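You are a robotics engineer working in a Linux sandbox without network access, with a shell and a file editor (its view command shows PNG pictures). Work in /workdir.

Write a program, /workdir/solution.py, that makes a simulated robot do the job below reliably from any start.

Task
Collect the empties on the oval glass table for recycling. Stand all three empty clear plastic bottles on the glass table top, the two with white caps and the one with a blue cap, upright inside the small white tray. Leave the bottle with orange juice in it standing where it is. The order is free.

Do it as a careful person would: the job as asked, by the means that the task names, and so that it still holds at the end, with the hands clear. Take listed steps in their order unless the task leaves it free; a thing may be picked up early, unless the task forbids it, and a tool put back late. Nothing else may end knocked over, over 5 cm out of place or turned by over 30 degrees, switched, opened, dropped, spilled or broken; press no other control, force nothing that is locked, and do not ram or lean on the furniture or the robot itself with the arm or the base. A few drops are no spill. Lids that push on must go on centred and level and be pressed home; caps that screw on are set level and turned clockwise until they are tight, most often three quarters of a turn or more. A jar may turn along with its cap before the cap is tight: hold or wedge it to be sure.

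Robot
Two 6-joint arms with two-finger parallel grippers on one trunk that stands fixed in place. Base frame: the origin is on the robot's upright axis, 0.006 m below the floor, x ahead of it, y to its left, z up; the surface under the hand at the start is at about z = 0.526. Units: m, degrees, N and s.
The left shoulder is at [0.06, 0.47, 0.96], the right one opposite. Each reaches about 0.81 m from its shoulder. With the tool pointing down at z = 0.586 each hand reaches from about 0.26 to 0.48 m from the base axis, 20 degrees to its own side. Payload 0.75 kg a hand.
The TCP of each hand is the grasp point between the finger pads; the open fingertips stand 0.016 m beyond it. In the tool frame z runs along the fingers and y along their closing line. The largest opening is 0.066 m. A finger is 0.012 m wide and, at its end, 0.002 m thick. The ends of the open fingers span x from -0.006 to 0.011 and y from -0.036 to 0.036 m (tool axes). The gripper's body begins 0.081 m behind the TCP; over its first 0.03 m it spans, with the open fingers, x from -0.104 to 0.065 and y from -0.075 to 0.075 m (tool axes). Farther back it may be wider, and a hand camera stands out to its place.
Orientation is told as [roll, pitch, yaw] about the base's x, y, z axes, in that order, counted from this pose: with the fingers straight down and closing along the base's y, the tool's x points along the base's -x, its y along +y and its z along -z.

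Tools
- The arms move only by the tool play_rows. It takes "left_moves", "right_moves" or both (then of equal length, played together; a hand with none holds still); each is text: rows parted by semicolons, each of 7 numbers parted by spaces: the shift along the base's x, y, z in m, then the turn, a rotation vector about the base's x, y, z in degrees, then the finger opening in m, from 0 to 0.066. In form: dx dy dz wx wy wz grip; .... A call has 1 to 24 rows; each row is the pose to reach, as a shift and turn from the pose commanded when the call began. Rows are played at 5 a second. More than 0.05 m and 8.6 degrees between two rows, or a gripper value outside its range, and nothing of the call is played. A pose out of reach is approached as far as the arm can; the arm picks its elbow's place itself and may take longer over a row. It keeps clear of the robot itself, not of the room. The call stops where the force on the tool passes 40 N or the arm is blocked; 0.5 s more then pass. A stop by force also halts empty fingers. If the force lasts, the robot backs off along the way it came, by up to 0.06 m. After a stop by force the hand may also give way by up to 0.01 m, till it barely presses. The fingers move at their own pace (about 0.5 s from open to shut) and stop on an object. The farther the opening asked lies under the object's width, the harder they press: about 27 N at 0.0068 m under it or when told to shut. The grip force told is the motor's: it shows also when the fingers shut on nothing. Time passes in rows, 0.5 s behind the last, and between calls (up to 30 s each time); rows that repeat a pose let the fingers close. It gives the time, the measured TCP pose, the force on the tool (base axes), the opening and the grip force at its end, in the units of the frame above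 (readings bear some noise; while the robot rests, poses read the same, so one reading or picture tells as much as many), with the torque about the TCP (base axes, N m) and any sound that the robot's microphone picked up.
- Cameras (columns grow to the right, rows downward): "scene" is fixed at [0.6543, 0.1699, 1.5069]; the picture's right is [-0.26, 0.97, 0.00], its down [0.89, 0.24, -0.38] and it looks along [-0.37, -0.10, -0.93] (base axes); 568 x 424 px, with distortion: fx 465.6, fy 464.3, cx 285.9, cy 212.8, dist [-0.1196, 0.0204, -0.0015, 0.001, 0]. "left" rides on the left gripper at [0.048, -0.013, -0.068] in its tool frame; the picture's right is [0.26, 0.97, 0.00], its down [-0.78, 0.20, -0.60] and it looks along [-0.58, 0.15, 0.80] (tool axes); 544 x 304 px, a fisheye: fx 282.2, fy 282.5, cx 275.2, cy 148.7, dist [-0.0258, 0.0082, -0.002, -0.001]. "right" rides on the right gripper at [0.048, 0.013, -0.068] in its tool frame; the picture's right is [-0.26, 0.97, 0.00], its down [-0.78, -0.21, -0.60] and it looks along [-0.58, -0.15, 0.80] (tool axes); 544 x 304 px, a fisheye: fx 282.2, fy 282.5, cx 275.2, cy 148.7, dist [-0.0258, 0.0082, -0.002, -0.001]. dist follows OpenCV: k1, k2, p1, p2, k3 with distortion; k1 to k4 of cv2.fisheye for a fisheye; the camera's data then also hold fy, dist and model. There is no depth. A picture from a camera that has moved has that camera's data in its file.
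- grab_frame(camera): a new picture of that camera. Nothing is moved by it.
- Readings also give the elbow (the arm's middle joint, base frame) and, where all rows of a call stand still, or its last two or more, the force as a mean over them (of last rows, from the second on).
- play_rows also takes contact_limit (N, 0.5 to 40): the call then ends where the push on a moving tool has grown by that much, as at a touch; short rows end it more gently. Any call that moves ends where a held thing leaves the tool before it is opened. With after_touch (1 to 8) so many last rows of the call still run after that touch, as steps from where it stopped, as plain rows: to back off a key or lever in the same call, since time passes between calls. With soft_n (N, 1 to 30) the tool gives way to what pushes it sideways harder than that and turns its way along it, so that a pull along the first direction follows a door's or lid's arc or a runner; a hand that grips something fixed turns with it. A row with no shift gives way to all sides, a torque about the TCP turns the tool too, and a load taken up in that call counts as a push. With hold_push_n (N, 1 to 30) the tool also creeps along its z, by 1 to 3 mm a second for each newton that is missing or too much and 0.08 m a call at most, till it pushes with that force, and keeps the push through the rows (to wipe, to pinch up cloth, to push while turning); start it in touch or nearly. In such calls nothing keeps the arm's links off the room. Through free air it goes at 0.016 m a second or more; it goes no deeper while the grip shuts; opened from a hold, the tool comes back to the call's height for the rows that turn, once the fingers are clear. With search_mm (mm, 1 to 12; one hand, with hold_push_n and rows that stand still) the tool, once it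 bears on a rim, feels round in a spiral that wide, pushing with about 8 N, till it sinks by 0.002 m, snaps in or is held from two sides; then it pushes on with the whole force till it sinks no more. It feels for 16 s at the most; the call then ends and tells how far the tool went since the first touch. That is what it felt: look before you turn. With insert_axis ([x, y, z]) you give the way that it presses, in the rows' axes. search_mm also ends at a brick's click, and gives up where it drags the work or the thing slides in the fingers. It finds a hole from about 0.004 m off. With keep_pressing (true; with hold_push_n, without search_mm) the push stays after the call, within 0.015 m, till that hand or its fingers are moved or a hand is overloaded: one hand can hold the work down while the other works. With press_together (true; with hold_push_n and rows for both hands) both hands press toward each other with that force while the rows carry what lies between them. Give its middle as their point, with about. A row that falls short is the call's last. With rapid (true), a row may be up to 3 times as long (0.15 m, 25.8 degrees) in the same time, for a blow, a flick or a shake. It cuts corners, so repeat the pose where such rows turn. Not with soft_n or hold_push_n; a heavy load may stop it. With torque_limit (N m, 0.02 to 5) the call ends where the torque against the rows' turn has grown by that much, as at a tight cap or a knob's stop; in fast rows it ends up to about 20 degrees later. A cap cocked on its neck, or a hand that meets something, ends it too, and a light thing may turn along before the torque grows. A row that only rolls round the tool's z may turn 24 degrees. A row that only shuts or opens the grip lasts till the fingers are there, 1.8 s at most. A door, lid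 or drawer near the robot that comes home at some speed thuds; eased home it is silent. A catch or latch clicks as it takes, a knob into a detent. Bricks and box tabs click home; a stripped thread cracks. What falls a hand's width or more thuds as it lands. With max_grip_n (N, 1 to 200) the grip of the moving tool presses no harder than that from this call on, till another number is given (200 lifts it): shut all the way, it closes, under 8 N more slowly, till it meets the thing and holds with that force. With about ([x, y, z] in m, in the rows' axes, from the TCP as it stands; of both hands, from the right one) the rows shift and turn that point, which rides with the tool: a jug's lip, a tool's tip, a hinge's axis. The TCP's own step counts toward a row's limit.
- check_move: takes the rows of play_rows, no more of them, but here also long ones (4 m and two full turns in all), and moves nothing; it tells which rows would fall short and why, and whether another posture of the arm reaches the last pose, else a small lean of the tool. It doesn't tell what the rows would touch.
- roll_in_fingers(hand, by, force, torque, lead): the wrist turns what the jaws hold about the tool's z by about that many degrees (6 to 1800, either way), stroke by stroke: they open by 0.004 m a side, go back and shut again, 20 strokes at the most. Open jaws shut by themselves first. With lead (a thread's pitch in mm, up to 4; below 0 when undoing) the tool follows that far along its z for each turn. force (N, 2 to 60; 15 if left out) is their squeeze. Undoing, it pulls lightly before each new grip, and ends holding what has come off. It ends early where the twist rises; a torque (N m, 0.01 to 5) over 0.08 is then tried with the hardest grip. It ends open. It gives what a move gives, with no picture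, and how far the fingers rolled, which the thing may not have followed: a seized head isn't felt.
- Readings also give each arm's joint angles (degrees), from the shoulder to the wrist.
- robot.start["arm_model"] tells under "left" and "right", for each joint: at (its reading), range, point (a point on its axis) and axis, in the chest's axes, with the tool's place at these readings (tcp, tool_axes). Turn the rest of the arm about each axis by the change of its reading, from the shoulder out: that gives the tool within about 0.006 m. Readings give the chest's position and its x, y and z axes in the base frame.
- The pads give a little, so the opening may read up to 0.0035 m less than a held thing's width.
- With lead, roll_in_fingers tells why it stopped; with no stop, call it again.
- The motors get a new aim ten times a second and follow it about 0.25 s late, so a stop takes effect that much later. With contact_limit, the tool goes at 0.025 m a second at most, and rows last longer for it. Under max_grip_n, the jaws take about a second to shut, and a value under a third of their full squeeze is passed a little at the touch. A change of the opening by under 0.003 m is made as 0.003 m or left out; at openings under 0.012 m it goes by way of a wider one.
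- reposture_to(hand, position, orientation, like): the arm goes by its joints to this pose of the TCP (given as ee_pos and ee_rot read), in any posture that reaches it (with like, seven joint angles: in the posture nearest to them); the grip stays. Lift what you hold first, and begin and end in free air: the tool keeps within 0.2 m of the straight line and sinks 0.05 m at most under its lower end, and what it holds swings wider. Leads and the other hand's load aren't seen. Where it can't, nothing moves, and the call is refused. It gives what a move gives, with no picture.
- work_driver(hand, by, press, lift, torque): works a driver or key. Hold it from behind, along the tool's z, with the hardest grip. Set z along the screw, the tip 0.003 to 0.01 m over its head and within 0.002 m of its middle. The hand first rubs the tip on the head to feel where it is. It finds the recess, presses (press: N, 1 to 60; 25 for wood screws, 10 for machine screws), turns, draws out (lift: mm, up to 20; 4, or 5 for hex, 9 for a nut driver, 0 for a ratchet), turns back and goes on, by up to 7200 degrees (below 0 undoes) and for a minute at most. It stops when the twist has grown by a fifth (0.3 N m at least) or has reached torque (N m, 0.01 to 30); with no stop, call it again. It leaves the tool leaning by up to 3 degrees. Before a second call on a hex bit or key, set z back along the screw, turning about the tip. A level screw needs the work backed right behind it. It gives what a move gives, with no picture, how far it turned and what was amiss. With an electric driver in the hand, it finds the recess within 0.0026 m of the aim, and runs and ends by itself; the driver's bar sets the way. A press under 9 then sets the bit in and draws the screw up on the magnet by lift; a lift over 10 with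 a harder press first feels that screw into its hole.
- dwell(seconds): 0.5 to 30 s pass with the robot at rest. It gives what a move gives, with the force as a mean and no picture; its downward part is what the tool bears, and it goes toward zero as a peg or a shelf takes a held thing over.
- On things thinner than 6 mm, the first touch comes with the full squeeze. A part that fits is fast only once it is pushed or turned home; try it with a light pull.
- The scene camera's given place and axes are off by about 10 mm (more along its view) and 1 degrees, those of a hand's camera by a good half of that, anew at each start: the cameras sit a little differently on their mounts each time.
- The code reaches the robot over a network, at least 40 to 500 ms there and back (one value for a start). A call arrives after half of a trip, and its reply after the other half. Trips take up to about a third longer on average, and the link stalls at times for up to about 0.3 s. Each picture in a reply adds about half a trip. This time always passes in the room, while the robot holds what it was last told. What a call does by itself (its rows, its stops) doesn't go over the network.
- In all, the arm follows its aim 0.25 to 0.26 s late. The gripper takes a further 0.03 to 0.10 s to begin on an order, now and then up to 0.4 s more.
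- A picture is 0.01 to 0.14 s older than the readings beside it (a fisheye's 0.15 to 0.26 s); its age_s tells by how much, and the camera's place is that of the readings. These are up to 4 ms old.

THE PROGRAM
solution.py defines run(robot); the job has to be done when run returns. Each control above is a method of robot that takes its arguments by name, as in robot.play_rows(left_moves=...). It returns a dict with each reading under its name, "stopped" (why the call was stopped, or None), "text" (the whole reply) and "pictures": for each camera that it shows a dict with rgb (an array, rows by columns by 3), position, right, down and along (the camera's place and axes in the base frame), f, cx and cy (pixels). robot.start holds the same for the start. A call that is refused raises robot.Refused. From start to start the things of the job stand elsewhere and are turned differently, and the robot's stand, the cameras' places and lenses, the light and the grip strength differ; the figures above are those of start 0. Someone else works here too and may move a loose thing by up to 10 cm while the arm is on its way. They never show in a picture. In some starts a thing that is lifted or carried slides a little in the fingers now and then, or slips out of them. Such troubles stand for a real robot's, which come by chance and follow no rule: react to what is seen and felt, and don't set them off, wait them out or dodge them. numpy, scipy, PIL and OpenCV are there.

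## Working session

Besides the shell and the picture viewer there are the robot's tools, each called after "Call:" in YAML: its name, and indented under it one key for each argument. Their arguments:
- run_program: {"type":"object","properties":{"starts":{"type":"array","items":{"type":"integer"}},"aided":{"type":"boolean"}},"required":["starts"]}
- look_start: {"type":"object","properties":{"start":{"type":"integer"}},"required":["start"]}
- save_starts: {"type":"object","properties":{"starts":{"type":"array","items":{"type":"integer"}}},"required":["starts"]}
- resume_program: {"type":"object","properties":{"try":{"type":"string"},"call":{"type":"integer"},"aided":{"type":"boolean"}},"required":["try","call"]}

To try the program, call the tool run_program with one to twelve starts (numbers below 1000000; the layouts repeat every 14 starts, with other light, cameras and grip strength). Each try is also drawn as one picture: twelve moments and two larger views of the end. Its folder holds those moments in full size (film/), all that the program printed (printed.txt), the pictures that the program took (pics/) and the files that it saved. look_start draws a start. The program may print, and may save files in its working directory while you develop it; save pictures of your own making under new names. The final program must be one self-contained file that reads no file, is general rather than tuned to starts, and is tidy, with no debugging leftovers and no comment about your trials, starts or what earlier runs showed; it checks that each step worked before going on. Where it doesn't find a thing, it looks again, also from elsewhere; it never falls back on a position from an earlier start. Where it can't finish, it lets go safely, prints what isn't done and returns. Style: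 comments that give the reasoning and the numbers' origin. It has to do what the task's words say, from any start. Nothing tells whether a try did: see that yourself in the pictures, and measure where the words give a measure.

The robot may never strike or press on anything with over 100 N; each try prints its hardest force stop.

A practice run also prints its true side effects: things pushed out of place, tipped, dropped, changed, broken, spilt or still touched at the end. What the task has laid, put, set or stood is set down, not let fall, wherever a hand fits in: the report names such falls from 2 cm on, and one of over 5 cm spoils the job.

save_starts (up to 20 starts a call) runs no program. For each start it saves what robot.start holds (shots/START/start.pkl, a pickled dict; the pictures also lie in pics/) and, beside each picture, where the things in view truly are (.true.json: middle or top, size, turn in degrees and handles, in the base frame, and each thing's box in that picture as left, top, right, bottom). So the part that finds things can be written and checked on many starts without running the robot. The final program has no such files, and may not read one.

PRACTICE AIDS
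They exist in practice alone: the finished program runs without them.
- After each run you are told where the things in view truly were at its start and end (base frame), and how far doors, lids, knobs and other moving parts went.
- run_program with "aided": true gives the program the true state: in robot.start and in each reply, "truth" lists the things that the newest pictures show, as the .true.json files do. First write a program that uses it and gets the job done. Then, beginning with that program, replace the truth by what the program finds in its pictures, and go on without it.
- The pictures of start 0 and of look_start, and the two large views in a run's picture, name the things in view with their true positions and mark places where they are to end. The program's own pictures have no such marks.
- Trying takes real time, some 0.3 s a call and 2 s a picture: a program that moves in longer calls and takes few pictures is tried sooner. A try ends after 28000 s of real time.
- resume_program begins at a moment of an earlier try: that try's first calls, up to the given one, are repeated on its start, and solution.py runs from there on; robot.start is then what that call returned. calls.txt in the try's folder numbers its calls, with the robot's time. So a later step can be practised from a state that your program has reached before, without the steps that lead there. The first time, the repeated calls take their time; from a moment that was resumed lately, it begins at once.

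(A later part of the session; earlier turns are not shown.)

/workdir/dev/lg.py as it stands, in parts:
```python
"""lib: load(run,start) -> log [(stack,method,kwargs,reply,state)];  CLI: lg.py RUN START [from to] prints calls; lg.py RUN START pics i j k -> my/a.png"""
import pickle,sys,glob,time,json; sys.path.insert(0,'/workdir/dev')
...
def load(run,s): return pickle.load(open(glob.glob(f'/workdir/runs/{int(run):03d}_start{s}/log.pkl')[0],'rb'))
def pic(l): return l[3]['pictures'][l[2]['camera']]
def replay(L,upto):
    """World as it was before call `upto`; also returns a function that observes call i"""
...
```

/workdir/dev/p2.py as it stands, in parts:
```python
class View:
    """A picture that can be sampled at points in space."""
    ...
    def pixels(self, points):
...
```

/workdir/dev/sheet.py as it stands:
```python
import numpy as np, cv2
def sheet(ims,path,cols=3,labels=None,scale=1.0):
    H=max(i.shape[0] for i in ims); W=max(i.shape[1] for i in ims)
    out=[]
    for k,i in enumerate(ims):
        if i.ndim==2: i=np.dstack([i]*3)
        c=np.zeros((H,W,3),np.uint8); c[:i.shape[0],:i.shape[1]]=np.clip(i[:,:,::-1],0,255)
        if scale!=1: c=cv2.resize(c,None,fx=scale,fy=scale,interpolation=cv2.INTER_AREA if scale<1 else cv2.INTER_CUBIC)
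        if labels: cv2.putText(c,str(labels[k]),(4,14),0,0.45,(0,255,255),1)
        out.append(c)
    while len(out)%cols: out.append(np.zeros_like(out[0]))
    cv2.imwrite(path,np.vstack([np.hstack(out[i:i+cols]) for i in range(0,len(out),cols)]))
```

Call:
run_program:
  starts: [60,61,66,67,68,69,73,1072]

```text
start 60: the program ran to its end; ended at 250 s after 141 calls; force stops 0; side effects: none; picture: runs/012_start60/film.png
truly, at the start (base frame, m): empty water bottle middle [0.504, 0.153, 0.621], turned -147.0 degrees; white tray middle [0.342, 0.106, 0.555], turned -49.0 degrees; empty water bottle middle [0.503, -0.144, 0.621], turned -128.0 degrees; empty water bottle middle [0.254, -0.073, 0.621], turned 67.0 degrees; bottle cap middle [0.504, 0.153, 0.724], turned -147.0 degrees; bottle cap middle [0.329, -0.145, 0.724], turned -79.0 degrees; bottle cap middle [0.503, -0.144, 0.724], turned -128.0 degrees; bottle cap middle [0.254, -0.073, 0.724], turned 67.0 degrees; juice bottle middle [0.329, -0.145, 0.621], turned -79.0 degrees; used glass middle [0.569, 0.365, 0.565], turned -49.0 degrees
truly, at the end (base frame, m): empty water bottle middle [0.398, 0.111, 0.626], turned -158.0 degrees; white tray middle [0.342, 0.106, 0.555], turned -49.0 degrees; empty water bottle middle [0.345, 0.043, 0.626], turned -104.0 degrees; empty water bottle middle [0.276, 0.119, 0.626], turned 49.0 degrees; bottle cap middle [0.329, -0.145, 0.724], turned -79.0 degrees; bottle cap middle [0.345, 0.043, 0.729], turned -104.0 degrees; juice bottle middle [0.329, -0.145, 0.621], turned -79.0 degrees; bottle cap middle [0.276, 0.119, 0.729], turned 49.0 degrees; bottle cap middle [0.398, 0.111, 0.729], turned -158.0 degrees
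Looking again: the empty bottle isn't where it was
All three empties stand in the tray.

start 61: the program ran to its end; ended at 203 s after 115 calls; force stops 0; side effects: none; picture: runs/012_start61/film.png
truly, at the start (base frame, m): empty water bottle middle [0.352, 0.153, 0.628], turned 178.0 degrees; white tray middle [0.307, -0.045, 0.562], turned -2.0 degrees; empty water bottle middle [0.473, -0.075, 0.628], turned 166.0 degrees; empty water bottle middle [0.348, -0.218, 0.628], turned 88.0 degrees; bottle cap middle [0.348, -0.218, 0.731], turned 88.0 degrees; bottle cap middle [0.481, -0.227, 0.731], turned -32.0 degrees; bottle cap middle [0.473, -0.075, 0.731], turned 166.0 degrees; bottle cap middle [0.352, 0.153, 0.731], turned 178.0 degrees; juice bottle middle [0.481, -0.227, 0.628], turned -32.0 degrees; used glass middle [0.274, 0.291, 0.572], turned -2.0 degrees
truly, at the end (base frame, m): empty water bottle middle [0.358, -0.003, 0.633], turned 167.0 degrees; white tray middle [0.307, -0.045, 0.562], turned -2.0 degrees; empty water bottle middle [0.352, -0.094, 0.633], turned 175.0 degrees; empty water bottle middle [0.257, -0.004, 0.633], turned 84.0 degrees
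All three empties stand in the tray.

start 66: the program ran to its end; ended at 186 s after 111 calls; force stops 0; side effects: none; picture: runs/012_start66/film.png
truly, at the start (base frame, m): empty water bottle middle [0.467, 0.565, 0.63], turned 70.0 degrees; white tray middle [0.384, 0.358, 0.563], turned 38.0 degrees; empty water bottle middle [0.589, 0.482, 0.63], turned 117.0 degrees; empty water bottle middle [0.479, 0.201, 0.63], turned -25.0 degrees; bottle cap middle [0.467, 0.565, 0.733], turned 70.0 degrees; bottle cap middle [0.479, 0.201, 0.733], turned -25.0 degrees; bottle cap middle [0.589, 0.482, 0.733], turned 117.0 degrees; bottle cap middle [0.609, 0.303, 0.733], turned 12.0 degrees; used glass middle [0.141, 0.485, 0.573], turned 42.0 degrees; juice bottle middle [0.609, 0.303, 0.63], turned 12.0 degrees
truly, at the end (base frame, m): empty water bottle middle [0.391, 0.422, 0.635], turned 48.0 degrees; white tray middle [0.384, 0.358, 0.563], turned 38.0 degrees; empty water bottle middle [0.445, 0.354, 0.635], turned 99.0 degrees; empty water bottle middle [0.368, 0.295, 0.635], turned -21.0 degrees; bottle cap middle [0.391, 0.422, 0.738], turned 48.0 degrees
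All three empties stand in the tray.

start 67: the program ran to its end; ended at 166 s after 112 calls; force stops 0; side effects: none; picture: runs/012_start67/film.png
truly, at the start (base frame, m): empty water bottle middle [0.549, -0.641, 0.622], turned -43.0 degrees; white tray middle [0.605, -0.274, 0.556], turned 43.0 degrees; empty water bottle middle [0.375, -0.46, 0.622], turned 14.0 degrees; empty water bottle middle [0.38, -0.152, 0.622], turned -86.0 degrees; bottle cap middle [0.38, -0.152, 0.725], turned -86.0 degrees; bottle cap middle [0.339, -0.29, 0.725], turned -168.0 degrees; juice bottle middle [0.339, -0.29, 0.622], turned -168.0 degrees; bottle cap middle [0.375, -0.46, 0.725], turned 14.0 degrees; bottle cap middle [0.549, -0.641, 0.725], turned -43.0 degrees
truly, at the end (base frame, m): empty water bottle middle [0.598, -0.341, 0.627], turned -10.0 degrees; white tray middle [0.605, -0.274, 0.556], turned 43.0 degrees; empty water bottle middle [0.534, -0.278, 0.627], turned 35.0 degrees; empty water bottle middle [0.613, -0.207, 0.627], turned -105.0 degrees
All three empties stand in the tray.

start 68: the program ran to its end; ended at 200 s after 110 calls; force stops 0; side effects: none; picture: runs/012_start68/film.png
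truly, at the start (base frame, m): empty water bottle middle [0.302, -0.133, 0.636], turned 86.0 degrees; white tray middle [0.495, -0.18, 0.57], turned 3.0 degrees; empty water bottle middle [0.285, 0.005, 0.636], turned -106.0 degrees; empty water bottle middle [0.431, 0.074, 0.636], turned -90.0 degrees; bottle cap middle [0.431, 0.074, 0.739], turned -90.0 degrees; bottle cap middle [0.313, 0.096, 0.739], turned 146.0 degrees; bottle cap middle [0.302, -0.133, 0.739], turned 86.0 degrees; bottle cap middle [0.285, 0.005, 0.739], turned -106.0 degrees; juice bottle middle [0.313, 0.096, 0.636], turned 146.0 degrees; used glass middle [0.499, -0.427, 0.58], turned 176.0 degrees
truly, at the end (base frame, m): empty water bottle middle [0.445, -0.231, 0.641], turned 63.0 degrees; white tray middle [0.495, -0.18, 0.57], turned 3.0 degrees; empty water bottle middle [0.551, -0.222, 0.641], turned -143.0 degrees; empty water bottle middle [0.541, -0.133, 0.641], turned -109.0 degrees
All three empties stand in the tray.

start 69: the program ran to its end; ended at 211 s after 117 calls; force stops 0; side effects: none; picture: runs/012_start69/film.png
truly, at the start (base frame, m): empty water bottle middle [0.357, -0.179, 0.619], turned -48.0 degrees; white tray middle [0.537, -0.052, 0.552], turned 0.0 degrees; empty water bottle middle [0.309, 0.005, 0.619], turned 18.0 degrees; empty water bottle middle [0.408, 0.22, 0.619], turned -71.0 degrees; bottle cap middle [0.408, 0.22, 0.722], turned -71.0 degrees; bottle cap middle [0.357, -0.179, 0.722], turned -48.0 degrees; bottle cap middle [0.298, 0.16, 0.722], turned 156.0 degrees; bottle cap middle [0.309, 0.005, 0.722], turned 18.0 degrees; juice bottle middle [0.298, 0.16, 0.619], turned 156.0 degrees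; used glass middle [0.566, -0.247, 0.562], turned -174.0 degrees
truly, at the end (base frame, m): empty water bottle middle [0.485, -0.098, 0.624], turned -51.0 degrees; white tray middle [0.537, -0.052, 0.552], turned 0.0 degrees; empty water bottle middle [0.587, -0.094, 0.624], turned 21.0 degrees; empty water bottle middle [0.49, -0.007, 0.624], turned -25.0 degrees
All three empties stand in the tray.

start 73: the program ran to its end; ended at 174 s after 110 calls; force stops 0; side effects: none; picture: runs/012_start73/film.png
truly, at the start (base frame, m): empty water bottle middle [0.432, -0.071, 0.631], turned -35.0 degrees; white tray middle [0.505, 0.151, 0.565], turned -90.0 degrees; empty water bottle middle [0.241, 0.011, 0.631], turned -83.0 degrees; empty water bottle middle [0.306, 0.286, 0.631], turned -33.0 degrees; bottle cap middle [0.306, 0.286, 0.734], turned -33.0 degrees; bottle cap middle [0.241, 0.011, 0.734], turned -83.0 degrees; bottle cap middle [0.213, 0.197, 0.734], turned -170.0 degrees; bottle cap middle [0.432, -0.071, 0.734], turned -35.0 degrees; juice bottle middle [0.213, 0.197, 0.631], turned -170.0 degrees
truly, at the end (base frame, m): empty water bottle middle [0.549, 0.1, 0.636], turned -17.0 degrees; white tray middle [0.505, 0.151, 0.565], turned -90.0 degrees; empty water bottle middle [0.46, 0.203, 0.636], turned -79.0 degrees; empty water bottle middle [0.455, 0.102, 0.636], turned -38.0 degrees
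All three empties stand in the tray.

start 1072: the program ran to its end; ended at 182 s after 101 calls; force stops 0; side effects: bottle sideboard is still touched; bottle sideboard/cap is still touched; picture: runs/012_start1072/film.png
truly, at the start (base frame, m): empty water bottle middle [0.289, -0.254, 0.624], turned 50.0 degrees; white tray middle [0.518, -0.104, 0.557], turned -4.0 degrees; empty water bottle middle [0.315, -0.039, 0.624], turned 86.0 degrees; empty water bottle middle [0.373, 0.058, 0.624], turned -177.0 degrees; bottle cap middle [0.284, 0.075, 0.727], turned 156.0 degrees; bottle cap middle [0.315, -0.039, 0.727], turned 86.0 degrees; bottle cap middle [0.373, 0.058, 0.727], turned -177.0 degrees; bottle cap middle [0.289, -0.254, 0.727], turned 50.0 degrees; juice bottle middle [0.284, 0.075, 0.624], turned 156.0 degrees; used glass middle [0.553, -0.344, 0.567], turned -174.0 degrees
truly, at the end (base frame, m): empty water bottle middle [0.46, -0.149, 0.748], turned 47.0 degrees; white tray middle [0.518, -0.104, 0.557], turned -4.0 degrees; empty water bottle middle [0.472, -0.055, 0.629], turned 71.0 degrees; empty water bottle middle [0.568, -0.15, 0.629], turned 159.0 degrees; bottle cap middle [0.463, -0.146, 0.851], turned 47.0 degrees; bottle cap middle [0.472, -0.055, 0.732], turned 71.0 degrees; bottle cap middle [0.568, -0.15, 0.732], turned 159.0 degrees; bottle cap middle [0.284, 0.075, 0.727], turned 156.0 degrees; used glass middle [0.553, -0.344, 0.567], turned -174.0 degrees; juice bottle middle [0.284, 0.075, 0.624], turned 156.0 degrees
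Looking again: there is no clear way to the tray
Looking again: there is no clear way to the tray
Looking again: there is no clear way to the tray
Looking again: there is no clear way to the tray
Looking again: there is no clear way to the tray
Looking again: there is no clear way to the tray
Looking again: there is no clear way to the tray
Looking again: there is no clear way to the tray
Looking again: there is no clear way to the tray
Looking again: there is no clear way to the tray
All three empties stand in the tray.
```

```bash
cd /workdir && python3 dev/rep.py 12
```

```text
60: | l5 w32.8 > dz0 F13 | l1 w32.5 > dz2 F10 | r5 w31.6 > dz-2 F9
61: | r0 w29.8 > dz1 F12 | r5 w31.4 > dz1 F10 | l0 w29.8 > dz1 F10
66: | l0 w31.2 > dz-1 F17 | l0 w30.4 > dz2 F18 | l1 w30.4 > dz2 F12
67: | r0 w32.9 > dz-0 F9 | r15 w32.5 > dz0 F8 | r0 w32.5 > dz-1 F11
68: | r0 w30.7 > dz0 F9 | r1 w30.8 > dz1 F11 | r26 w31.2 > dz2 F10
69: | r25 w30.4 > dz2 F10 | l25 w31.0 > dz1 F10 | r0 w31.0 > dz0 F9
73: | l31 w31.2 > dz2 F10 | l10 w30.2 > dz3 F9 | l0 w30.8 > dz1 F9
1072: | r5 w31.1 > dz0 F11 | r15 w31.6 > dz21 F14 | r0 w30.6
```

```bash
cd /workdir && python3 dev/lg.py 12 1072 50 66 | cut -c1-170;  python3 dev/lg.py 12 1072 87 93 | cut -c1-170; python3 dev/lg.py 12 60 | grep -B3 -A1 -E "survey/look " | grep -E "look " | cut -c1-200|head -12
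```

```text
50 take/check_reach check_move every row is in reach
51 take/straight r [0.373 0.058 0.762] [0.9, -15.3, 61.1] [14.4, 24.8, -8.0] 0.066  
52 take/settle/straight r [0.372 0.056 0.725] [0.7, -15.1, 61.2] [-9.8, -14.1, 6.5] 0.066  
53 take/look right [('w', 0.372, 0.057)] [ 0.517 -0.104  1.498]
54 take/set_fingers r [0.374 0.057 0.724] [0.7, -15.3, 61.2] [-8.4, -12.6, 4.5] 0.0316  
55 take/straight r [0.373 0.058 0.843] [0.8, -14.7, 61.1] [2.2, 0.8, -8.6] 0.0314  
56 deliver/look scene [('j', 0.283, 0.074), ('w', 0.471, -0.056)] [ 0.517 -0.104  1.498]
57 deliver/carry r [ 0.564 -0.151  0.849] [0.9, -15.5, 34.0] [-20.5, -12.3, -0.1] 0.0314  
58 deliver/look scene [('w', 0.471, -0.056), ('j', 0.282, 0.074), ('b', 0.287, -0.255)] [ 0.517 -0.104  1.498]
59 deliver/look right [] [ 0.517 -0.104  1.498]
60 deliver/set_down/settle/straight r [ 0.563 -0.153  0.77 ] [0.9, -14.8, 33.6] [2.6, 2.2, 5.5] 0.0314  
61 deliver/set_down/settle/straight r [ 0.566 -0.151  0.772] [0.9, -15.4, 33.6] [-17.6, -10.4, 5.0] 0.0314  
62 deliver/set_down/straight r [ 0.567 -0.151  0.755] [0.6, -15.6, 34.1] [-7.7, -3.5, 5.4] 0.0314  
63 deliver/set_down/touch_down r [ 0.566 -0.152  0.752] [0.6, -15.3, 34.1] [-12.6, -7.6, 6.2] 0.0314  
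64 deliver/set_down/touch_down r [ 0.566 -0.152  0.751] [0.6, -15.2, 34.1] [-15.4, -8.6, 7.0] 0.0314  
65 deliver/set_down/touch_down r [ 0.567 -0.151  0.751] [0.6, -15.5, 34.1] [-14.6, -7.9, 9.8] 0.0314  
87 take/set_fingers r [ 0.291 -0.253  0.725] [0.9, -0.6, 44.4] [-7.2, -6.3, 5.2] 0.0306  
88 take/straight r [ 0.29  -0.251  0.848] [1.0, -0.5, 44.7] [1.5, 0.3, -10.4] 0.0304  
89 deliver/look scene [('w', 0.471, -0.055), ('w', 0.567, -0.15), ('j', 0.282, 0.075)] [ 0.517 -0.103  1.498]
90 deliver/carry r [ 0.462 -0.143  0.842] [1.5, 0.6, 41.3] [-15.1, -12.7, 0.5] 0.0304  
91 deliver/look scene [('w', 0.455, -0.141), ('j', 0.283, 0.075)] [ 0.517 -0.103  1.498]
92 deliver/look right [] [ 0.517 -0.103  1.498]
3 survey/look scene [('w', 0.248, -0.06), ('b', 0.495, 0.165), ('w', 0.495, -0.131)] [0.333 0.119 0.723]
43 survey/look scene [('w', 0.279, 0.118), ('b', 0.506, 0.152), ('w', 0.504, -0.145)] [0.344 0.105 0.718]
83 survey/look scene [('b', 0.402, 0.108), ('w', 0.279, 0.117), ('w', 0.506, -0.147)] [0.345 0.103 0.718]
127 survey/look scene [('b', 0.402, 0.108), ('w', 0.28, 0.117), ('w', 0.348, 0.041)] [0.346 0.103 0.717]
134 take/look_at/look left [('j', 0.574, -0.257), ('j', 0.332, -0.147)] [0.346 0.103 0.717]
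137 survey/look scene [('b', 0.402, 0.108), ('w', 0.28, 0.117), ('w', 0.348, 0.041)] [0.346 0.103 0.717]
```

```bash
cd /workdir && cat > /tmp/a.py <<'E'
import sys; sys.path.insert(0,'dev')
from lg import *
L=load(12,1072); ims=[pic(L[i])['rgb'] for i in(53,59,69)]
def crop(l,p,r=60):
    v=View('scene',pic(l)); u=v.pixels(np.array(p)).astype(int); return cv2.resize(pic(l)['rgb'][u[1]-r:u[1]+r,u[0]-r:u[0]+r],(272,272),interpolation=cv2.INTER_CUBIC)
M=load(12,60)
ims.append(np.hstack([crop(L[91],[.455,-.141,.735]),crop(load(11,18)[96],[.335,.047,.735])]))
ims.append(crop(M[3],[.329,-.145,.73])); ims.append(pic(M[134])['rgb'])
sheet(ims,'my/a.png',3,None,0.8)
W,obs=replay(M,135)
for b in W.bottles: print(b.kind,W[b],np.array(b.oranges))
E
python3 /tmp/a.py
```

```text
Traceback (most recent call last):
  File "/tmp/a.py", line 3, in <module>
    L=load(12,1072); ims=[pic(L[i])['rgb'] for i in(53,59,69)]
                          ~~~^^^^^^
  File "/workdir/dev/lg.py", line 7, in pic
    def pic(l): return l[3]['pictures'][l[2]['camera']]
                                        ~~~~^^^^^^^^^^
KeyError: 'camera'
```

View /workdir/my/a.png

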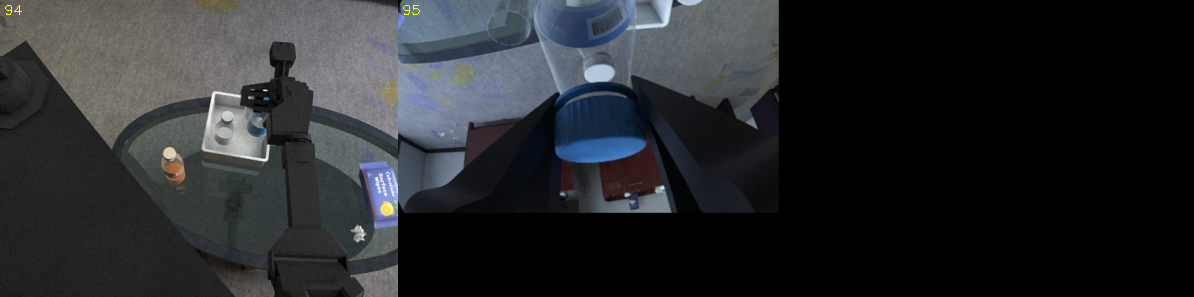

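```bash
cd /workdir && wc -l dev/p*.py && cat dev/p1.py dev/p2.py
```

```text
  149 dev/p1.py
  303 dev/p2.py
  252 dev/p3.py
  299 dev/p4.py
  209 dev/p5.py
   24 dev/p9.py
 1236 total
"""Stand the three empty bottles upright in the white tray; leave the juice.

The clear bottles are found by their caps and the tray by its rim. Every
picture feeds one Kalman filter, which holds the places of the things together
with the errors of the cameras' mounts and of the arms' joint readings. Each
empty is taken by its cap, which is stiff, carried upright, lowered until the
tray bears it, and checked again after the fingers have opened.

Units are metres and radians; positions are in the base frame.
"""
import itertools
from collections import namedtuple

import cv2
import numpy as np
from scipy.ndimage import gaussian_filter1d, maximum_filter
from scipy.sparse.csgraph import dijkstra
from scipy.spatial.transform import Rotation
from scipy.stats import chi2

DEG = np.pi / 180
UP = np.array([0.0, 0.0, 1.0])
HANDS = ("left", "right")
GATE = 0.9999   # a sighting less likely than this is of something else, or of a moved thing

# Measured sizes of the things.
BOTTLE_RADIUS = 0.031
BOTTLE_HEIGHT = 0.216   # foot to the top of the cap
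CAP_RADIUS = 0.016      # of the cap's flat top
TRAY_HALF = 0.107       # at the rim's outer edge; the sides differ by 1 cm
TRAY_HEIGHT = 0.080
TRAY_WALL = 0.009
TRAY_FLOOR = 0.005
TABLE_Z = 0.522         # first guess only, the robot's stand varies by 1 cm

# The robot, from its data sheet.
OPEN = 0.066
WRIST = 0.200           # from the wrist to the TCP
FINGERS_DOWN = np.diag([-1.0, 1.0, -1.0])
FINGERTIP = np.array([-0.0014, 0.033, 0.016])   # an open finger's far corner, tool axes
REAL_JOINTS = [0, 1, 3, 4, 5, 6]    # the third of the seven is a dummy

# How the job is done.
GRIP_HEIGHT = 0.207     # TCP over the bottle's foot: the cap's side spans 0.202 to 0.216
GRIP_FORCE = 25         # N, ample for an empty bottle and harmless to its cap
CARRY_HEIGHT = GRIP_HEIGHT + 0.125  # the foot clears the tray and a 0.10 m drinking glass
TRAVEL_Z = 0.89         # an empty hand clears bottles and trunk
TRAY_VIEW, FAR_VIEW, NEAR_VIEW = 0.42, 0.23, 0.14   # distances of a hand's camera
# All that the arms can reach at table height lies in this rectangle.
AREA_LOW, AREA_HIGH = np.array([0.08, -0.95]), np.array([0.90, 0.95])


class Setback(Exception):
    """A step didn't work out. The job makes things safe and looks again."""


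def unit(v):
    return v / np.maximum(np.linalg.norm(v, axis=-1, keepdims=True), 1e-12)


def turn(vector):
    return Rotation.from_rotvec(vector).as_matrix()


def turn_between(first, second):
    """Rotation vector that takes the axes `first` to the axes `second`."""
    return Rotation.from_matrix(second @ first.T).as_rotvec()


def heading(angle):
    return np.array([np.cos(angle), np.sin(angle), 0.0])


def apart(a, b):
    """Distance as seen from above."""
    return np.linalg.norm(np.asarray(a)[..., :2] - np.asarray(b)[..., :2], axis=-1)


def at_height(point, z):
    return np.array([point[0], point[1], z])


def along_line(start, end):
    """Points at most 2 cm apart, up to and including `end`."""
    return np.linspace(start, end, int(np.linalg.norm(end - start) / 0.02) + 2)[1:]


def tool_axes(yaw, lean):
    """Tool with a level closing line and fingers that lean towards `yaw`."""
    angles = np.stack(np.broadcast_arrays(yaw, -lean), axis=-1)
    turns = Rotation.from_euler("ZY", angles.reshape(-1, 2)).as_matrix()
    return turns.reshape(angles.shape[:-1] + (3, 3)) @ FINGERS_DOWN


def tool_yaw(axes):
    return np.arctan2(-axes[0, 1], axes[1, 1])


def read_pose(reply, hand):
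    angles = Rotation.from_euler("xyz", reply[hand + "_ee_rot"], degrees=True)
    return np.array(reply[hand + "_ee_pos"]), angles.as_matrix() @ FINGERS_DOWN


class Arm:
    """Kinematics of one arm, from the model that the robot gives."""

    def __init__(self, start, hand):
        model, chest = start["arm_model"][hand], np.array(start["chest position"])
        self.home = np.radians(model["at"])[REAL_JOINTS]
        self.limits = np.radians(model["range"])[REAL_JOINTS]
        self.points = np.array(model["point"])[REAL_JOINTS] + chest
        self.axes = unit(np.array(model["axis"])[REAL_JOINTS])
        self.tcp = np.array(model["tcp"]) + chest
        self.tool = Rotation.from_matrix(np.transpose(model["tool_axes"])).as_matrix()
        self.shoulder = self.points[1]

    def forward(self, joints):
        """The TCP's position, the tool's axes and the Jacobian."""
        rotation, shift, points, axes = np.eye(3), np.zeros(3), [], []
        steps = turn(self.axes * (joints - self.home)[:, None])
        for point, axis, step in zip(self.points, self.axes, steps):
            points.append(rotation @ point + shift)
            axes.append(rotation @ axis)
            shift = shift + rotation @ (point - step @ point)
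            rotation = rotation @ step
        tcp = rotation @ self.tcp + shift
        jacobian = np.hstack([np.cross(axes, tcp - np.array(points)), axes]).T
        return tcp, rotation @ self.tool, jacobian

    def rough(self, bearing, twist):
        """A half-stretched posture towards `bearing`, the fingers down and turned by `twist`."""
        sign = np.sign(self.axes[0, 2])     # the arms mirror each other
        return np.array([sign * bearing, 0.4, 1.3, 0.0, 1.2, -sign * twist])

    def inverse(self, position, axes):
        """Joint angles for a pose, with the elbow up and the wrist not flipped."""
        bearing = np.arctan2(*(position - WRIST * axes[:, 2] - self.shoulder)[1::-1])
        twist = (tool_yaw(axes) - bearing + np.pi) % (2 * np.pi) - np.pi
        joints = self.rough(bearing, twist)
        for _ in range(30):
            now, now_axes, jacobian = self.forward(joints)
            error = np.r_[position - now, turn_between(now_axes, axes)]
            if np.abs(error).max() < 2e-5:
                break
            step = np.linalg.solve(jacobian.T @ jacobian + 1e-6 * np.eye(6), jacobian.T @ error)
            joints = joints + step * min(1.0, 0.4 / np.abs(step).max())
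        if np.abs(error).max() > 2e-3:
            raise Setback("a pose is out of reach")
        return joints


class View:
    """A picture that can be sampled at points in space."""

    def __init__(self, camera, picture):
        self.camera = camera
        self.focal = np.array([picture["f"], picture["fy"]])
        self.centre = np.array([picture["cx"], picture["cy"]])
        self.dist = np.asarray(picture["dist"], float)
        self.fisheye = picture["model"] == "fisheye"
        axes = np.column_stack([picture["right"], picture["down"], picture["along"]])
        self.told = np.array(picture["position"], float), Rotation.from_matrix(axes).as_matrix()
        self.position, self.axes = self.told
        self.joints = None      # of the arm that bears the camera
        # Differences of logarithms don't depend on exposure or colour cast;
        # the offset keeps the grain of dark parts from looking like edges.
        self.rgb = cv2.GaussianBlur(np.asarray(picture["rgb"], np.float32), (0, 0), 0.6) + 15
        self.log = np.log(self.rgb)
        self.light = self.log.mean(axis=2)
        self.white = np.percentile(self.light, 98)
        self.redness = self.log[..., 0] - self.log[..., 2]
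        # Carpet, table and tray are grey and fill most of any picture, while
        # the furniture round them is warm, so the lower third shows the cast.
        self.redness -= np.percentile(self.redness[self.light > np.median(self.light) - 0.2], 33)

    def pixels(self, points):
        x, y, z = np.moveaxis((points - self.position) @ self.axes, -1, 0)
        k = self.dist
        if self.fisheye:
            r = np.hypot(x, y) + 1e-12
            angle = np.minimum(np.arctan2(r, z), 1.5)
            gain = angle * np.polyval([*k[::-1], 1], angle ** 2) / r
            u, v = x * gain, y * gain
        else:
            x, y = x / np.maximum(z, 0.01), y / np.maximum(z, 0.01)
            r2 = x * x + y * y
            gain = np.polyval([k[4], k[1], k[0], 1], r2)
            u = x * gain + 2 * k[2] * x * y + k[3] * (r2 + 2 * x * x)
            v = y * gain + 2 * k[3] * x * y + k[2] * (r2 + 2 * y * y)
        return np.clip(np.stack([u, v], -1) * self.focal + self.centre, -1e3, 1e4)

    def shows(self, points, margin=1):
        uv = self.pixels(points)
        size = np.array(self.light.shape[::-1])
        return ((uv >= margin) & (uv <= size - 1 - margin)).all(axis=-1)

    def sample(self, image, points):
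        uv = self.pixels(points).astype(np.float32)
        values = cv2.remap(image, uv.reshape(-1, uv.shape[-2], 2), None,
                           cv2.INTER_LINEAR, borderMode=cv2.BORDER_REPLICATE)
        return values.reshape(uv.shape[:-1] + image.shape[2:])

    def local(self, points):
        """Points in the camera's own axes, which no error of its pose affects."""
        return (points - self.position) @ self.axes

    def level_grid(self, z, step):
        """A grid over the part of the working area that is in view at height z."""
        def grid(low, high, step):
            x, y = np.meshgrid(np.arange(low[0], high[0], step), np.arange(low[1], high[1], step))
            return np.dstack([x, y, np.full_like(x, z)])

        def usable(points):
            # Flatter than 65 degrees from above, a level shape is too squashed.
            return self.shows(points) & (apart(points, self.position) < 2.15 * (self.position[2] - z))

        coarse = grid(AREA_LOW, AREA_HIGH, 0.01)
        inside = coarse[usable(coarse)]
        if len(inside) < 10:
            return None, None
        points = grid(inside.min(axis=0) - 0.03, inside.max(axis=0) + 0.03, step)
        return points, usable(points)


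class Cap:
    """A cap's top as one picture shows it."""

    def __init__(self, view, centre, support):
        self.local = view.local(centre)
        self.support = support      # share of the outline that was found
        self.blue = view.sample(view.redness, centre[None])[0] < -0.35
        self.orange = orange_under(view, centre)


def disc_candidates(view, z):
    """Places where a bright or blue disc of about a cap's size shows at height z."""
    step = 0.0016
    points, usable = view.level_grid(z, step)
    if points is None:
        return []
    top = cv2.GaussianBlur(view.sample(view.log, points), (0, 0), 0.8)
    # The camera's height over the caps may be off by a fifth, and so the size.
    scales = np.array([0.8, 0.9, 1.0, 1.1, 1.22])
    dx, dy = np.meshgrid(*[np.arange(-15.0, 16.0)] * 2)
    radius = np.maximum(np.hypot(dx, dy), 1)
    found = []
    for channel in (top.mean(axis=2), top[..., 2] - top[..., 0]):
        gy, gx = np.gradient(channel)
        weight = (usable / (np.hypot(gx, gy) + 0.02)).astype(np.float32)
        scores = []
        for scale in scales:
            ring = np.exp(-0.5 * ((radius - scale * CAP_RADIUS / step) / 0.7) ** 2)
            ring /= -ring.sum() * radius
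            scores.append(cv2.filter2D(gx * weight, -1, ring * dx) + cv2.filter2D(gy * weight, -1, ring * dy))
        best, which = np.max(scores, axis=0), np.argmax(scores, axis=0)
        for i, j in np.argwhere((best == maximum_filter(best, 11)) & (best > 0.33)):
            found.append((best[i, j], view.position + (points[i, j] - view.position) / scales[which[i, j]]))
    return [centre for _, centre in sorted(found, key=lambda f: -f[0])[:16]]


def fit_disc(view, centre, normal, known=False):
    """Fit the outline of a cap's top, starting near `centre`.

    Its apparent width gives its distance. Returns a Cap, or None if it is none.
    """
    angles, spoke = np.arange(48) * np.pi / 24, np.arange(48)
    radii = np.linspace(0.0, 1.6, 65)   # in cap radii
    terms = np.column_stack([np.ones(48), np.cos(angles), np.sin(angles),
                             np.cos(2 * angles), np.sin(2 * angles)])
    oval = np.zeros(2)
    for window in (0.3, 0.2, 0.15, 0.12):
        sight = centre - view.position
        pixel = np.linalg.norm(sight) / view.focal[0] / CAP_RADIUS
        blur = int(3 + 1.5 * pixel / radii[1])
        across = unit(np.cross(normal, sight + 1e-6))
        along = np.cross(normal, across)
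        directions = np.outer(terms[:, 1], across) + np.outer(terms[:, 2], along)
        points = centre + CAP_RADIUS * radii[:, None] * directions[:, None]
        rgb = view.sample(view.rgb, points)
        colours = np.log(rgb)
        slope = np.linalg.norm(gaussian_filter1d(rgb, 1.2, axis=1, order=1), axis=2)
        # The top ends at the first edge; later ones belong to the cap's side.
        colour = np.median(colours[:, 4:22], axis=(0, 1))
        strayed = np.maximum.accumulate(np.linalg.norm(colours - colour, axis=2), axis=1)
        first = 1 / (1 + (strayed[:, np.maximum(np.arange(65) - blur, 0)] / 0.2) ** 2)
        expected = 1 + terms[:, 3:] @ oval
        near = np.exp(-0.5 * ((radii - expected[:, None]) / window) ** 2)
        pick = (slope * (slope == maximum_filter(slope, (1, 3))) * first * near).argmax(axis=1)
        step = colours[spoke, np.maximum(pick - blur, 0)] - colours[spoke, np.minimum(pick + blur, 64)]
        usable = view.shows(points[spoke, pick], 2) & (np.abs(step).max(axis=1) > 0.06)
        if usable.sum() < 24:
            return None
        tolerance = 0.04 + 0.35 * pixel
        miss = radii[pick] - expected
        for scale in (6, 3, 1.5, 1):
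            weight = usable / (1 + (miss / (scale * tolerance)) ** 2) ** 2
            matrix = terms.T @ (terms * weight[:, None]) + np.diag([1e-3, 1e-3, 1e-3, 1, 1])
            shape = np.linalg.solve(matrix, terms.T @ (weight * (radii[pick] - 1)))
            miss = radii[pick] - 1 - terms @ shape
        oval = shape[3:]
        # The width across the line of sight doesn't depend on the cap's tilt.
        # From afar, the blur adds the cap's bevel to it.
        width = 1 + shape[0] + shape[3] - min(0.35 * pixel, 0.024)
        if not 0.6 < width < 1.5:
            return None
        centre = view.position + (sight + CAP_RADIUS * (shape[1] * across + shape[2] * along)) / width
    support = np.mean(usable & (np.abs(miss) < tolerance))
    red, green, blue = np.median(step, axis=0)
    # A side that is as bright as the top draws the outline out towards the camera.
    side = 0.25 * abs(sight @ along / (sight @ normal))
    drawn_out = np.clip(-oval[0] - 0.03, 0, min(side, 0.15))
    circular = support > 0.68 and np.hypot(oval[0] + drawn_out, oval[1]) < 0.1
    plain = colours[:, 4:22].mean(axis=2).std() < 0.026
    bright = colour.max() > view.white - 0.25 and max(red + green + blue, 3 * (blue - red)) > 0.2
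    # Caps are white, cream or sky blue: neither yellow nor violet.
    redness = view.sample(view.redness, centre[None])[0]
    hued = abs(redness) < 0.35 or colour[1] - colour[0] > 0.35 * (colour[2] - colour[0]) > 0
    # Close up, the cap lies in the hand's shadow.
    shaded = known and np.linalg.norm(sight) < 0.16
    if circular and hued and (shaded or (plain and bright)):
        return Cap(view, centre - 2 * drawn_out * CAP_RADIUS * along, support)
    return None


def orange_under(view, top):
    """Redness of the body under a cap: about 0.5 for the juice, 0 for an empty."""
    around = np.array([heading(a) for a in np.arange(16) * np.pi / 8])
    # Juice and label reach from near the foot to about two thirds of the height.
    depths = np.linspace(0.08, 0.19, 10)
    points = top - depths[:, None, None] * UP + 0.85 * BOTTLE_RADIUS * around
    sight = points - view.position
    on_top = view.position + sight * ((top[2] - 0.004 - view.position[2]) / sight[..., 2:])
    seen = view.shows(points) & (apart(on_top, top) > CAP_RADIUS + 0.004)
    return np.percentile(view.sample(view.redness, points)[seen], 75) if seen.sum() > 20 else None


def find_caps(view, z, expected=()):
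    """The tops of standing caps at about height z; `expected` are extra places to try."""
    fits = [fit_disc(view, centre, UP, known=True) for centre in expected]
    fits += [fit_disc(view, centre, UP) for centre in disc_candidates(view, z)]
    caps = []
    for cap in sorted(filter(None, fits), key=lambda cap: -cap.support):
        distance = np.linalg.norm(cap.local)
        height = (view.position + view.axes @ cap.local)[2]
        fresh = all(np.linalg.norm(unit(cap.local) - unit(c.local)) * distance > CAP_RADIUS for c in caps)
        if fresh and abs(height - z) < 0.025 + 0.1 * distance:
            caps.append(cap)
    return caps


# A side of the tray's rim: the way it faces, two sight lines (camera axes) to
# its outer edge, and how much of it showed, 35 at best.
Side = namedtuple("Side", "facing rays weight")


def find_tray(view, z):
    """Rough centre and heading of the likeliest square rim at height z, or None."""
    step = 0.003
    points, usable = view.level_grid(z, step)
    if points is None:
        return None
    middle = points.mean(axis=(0, 1))
    half = int(np.hypot(*usable.shape) / 2) + 30
    top = np.dstack([view.sample(view.light, points), usable.astype(np.float32)])
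    side, length = int(round(TRAY_HALF / step)), int(1.7 * TRAY_HALF / step) | 1
    best = (0.0, None, None)
    # The tray is nearly square, so a quarter turn covers all its headings.
    for yaw in np.arange(0, 90, 5) * DEG:
        spin = turn(UP * yaw)[:2, :2]
        origin = (np.array(usable.shape[::-1]) - 1) / 2 - spin @ [half, half]
        turned = cv2.warpAffine(top, np.column_stack([spin, origin]), (2 * half + 1,) * 2,
                                flags=cv2.INTER_LINEAR | cv2.WARP_INVERSE_MAP)
        light, seen = turned[..., 0], cv2.erode(turned[..., 1], np.ones((5, 5))) > 0.99
        total = 0
        for axis, sign in itertools.product((0, 1), (-1, 1)):
            outside, inside = np.roll(light, -2 * sign, axis), np.roll(light, 2 * sign, axis)
            band = seen * rim_likeness(light, outside, inside, view.white)
            # 6 mm of play either way allow for the camera's unknown tilt.
            band = cv2.dilate(band, np.ones((5, 1) if axis == 0 else (1, 5)))
            band = cv2.blur(band, (length, 3) if axis == 0 else (3, length))
            total = total + np.roll(band, -(side - 1) * sign, axis)
        i, j = np.unravel_index(total.argmax(), total.shape)
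        if total[i, j] > best[0]:
            best = (total[i, j], middle + np.r_[spin @ [j - half, i - half], 0] * step, yaw)
    return best[1:] if best[0] > 1.0 else None


def rim_likeness(on, outside, inside, white):
    """0 to 1: the rim is white, brighter than what lies outside it and
    mostly a little brighter than the inner wall."""
    return (np.clip((on - white + 0.75) / 0.35, 0, 1) * np.clip((on - outside - 0.03) / 0.2, 0, 1)
            * (0.4 + 0.6 * np.clip((on - inside) / 0.08, -0.3, 1)))


def rim_sides(view, centre, yaw):
    """The sides of the rim that show within 18 mm of where they are looked for."""
    return list(filter(None, (rim_side(view, centre, yaw + k * np.pi / 2) for k in range(4))))


def rim_side(view, centre, angle):
    """The straight stretch of rim that faces `angle` from `centre`, or None."""
    out, along = heading(angle), heading(angle + np.pi / 2)
    stations = np.linspace(-0.085, 0.085, 35)
    offsets = np.arange(-0.030, 0.0251, 0.0005)
    points = centre + stations[:, None, None] * along + (TRAY_HALF + offsets[:, None]) * out
    light = view.sample(view.light, points)
    fall = -gaussian_filter1d(np.exp(light), 1.2, axis=1, order=1)
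    # Samples are 0.5 mm apart: the rim's middle lies 7 inside its outer edge.
    on, outside, inside = (np.roll(light, shift, axis=1) for shift in (7, -6, 20))
    likeness = rim_likeness(on, outside, inside, view.white) * (fall == maximum_filter(fall, (1, 15)))
    likeness *= view.shows(points, 4) & (np.abs(offsets) < 0.02)
    rows, columns = np.nonzero(likeness > 0.15)
    s, d, weight = stations[rows], offsets[columns], likeness[rows, columns]
    slopes, shifts = np.meshgrid(np.linspace(-0.14, 0.14, 29), np.arange(-0.018, 0.018, 0.0007))
    miss = np.abs(d - slopes.reshape(-1, 1) * s - shifts.reshape(-1, 1))
    close = miss[(np.maximum(1 - miss / 0.002, 0) @ weight).argmax()] < 0.0013
    if close.sum() < 8:
        return None
    # Where the outer wall is in view, a plain edge may be the wall's foot:
    # only a narrow bright band is sure to be the rim.
    eye = view.position - centre
    if (eye @ out - TRAY_HALF) * TRAY_HEIGHT / (eye[2] + TRAY_HEIGHT) > 0.002 and weight[close].mean() < 0.7:
        return None
    slope, shift = np.polyfit(s[close], d[close], 1)
    ends = s[close].mean() + s[close].std() * np.array([-1.0, 1.0])
    edge = centre + np.outer(ends, along) + np.outer(TRAY_HALF + shift + slope * ends, out)
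    return Side(angle - slope, unit(view.local(edge)), weight[close].sum())


def find_fingertip(view, side):
    """Sight line to the end of an open finger, or None if it is lost in the dark.

    The view must be placed in tool axes; `side` is the sign of the finger's y.
    """
    mirror = np.array([1, side, 1])
    tip = FINGERTIP * mirror
    # Measured on the finger: where its visible edges begin, their way and length.
    edges = [(FINGERTIP, [-0.34, 0.09, -1.0], 0.024), (FINGERTIP, [1.0, 0.0, 0.0], 0.0085),
             ([0.0084, 0.035, 0.016], [0.21, 0.42, -1.0], 0.024)]
    inside = np.array([0.0035, 0.034, 0.008]) * mirror
    # Try shifts across the line of sight, up to five times the mount's usual error.
    sight = unit(tip - view.position)
    across, steps = unit(np.cross(sight, UP)), np.linspace(-0.016, 0.016, 81)
    shifts = (steps[:, None, None] * across + steps[:, None] * np.cross(sight, across)).reshape(-1, 1, 3)
    score = 0
    for corner, way, length in edges:
        points = (corner + np.outer(np.linspace(0.0015, length, 10), way)) * mirror
        out = unit(np.cross(way * mirror, points[0] - view.position))
        out *= 0.0005 * np.sign(out @ (points[0] - inside))
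        contrast = view.sample(view.light, points + shifts + out) - view.sample(view.light, points + shifts - out)
        score += np.tanh(np.maximum(contrast, -0.05) / 0.5).mean(axis=1) / len(edges)
    return unit(view.local(tip + shifts[score.argmax(), 0])) if score.max() > 0.45 else None
```

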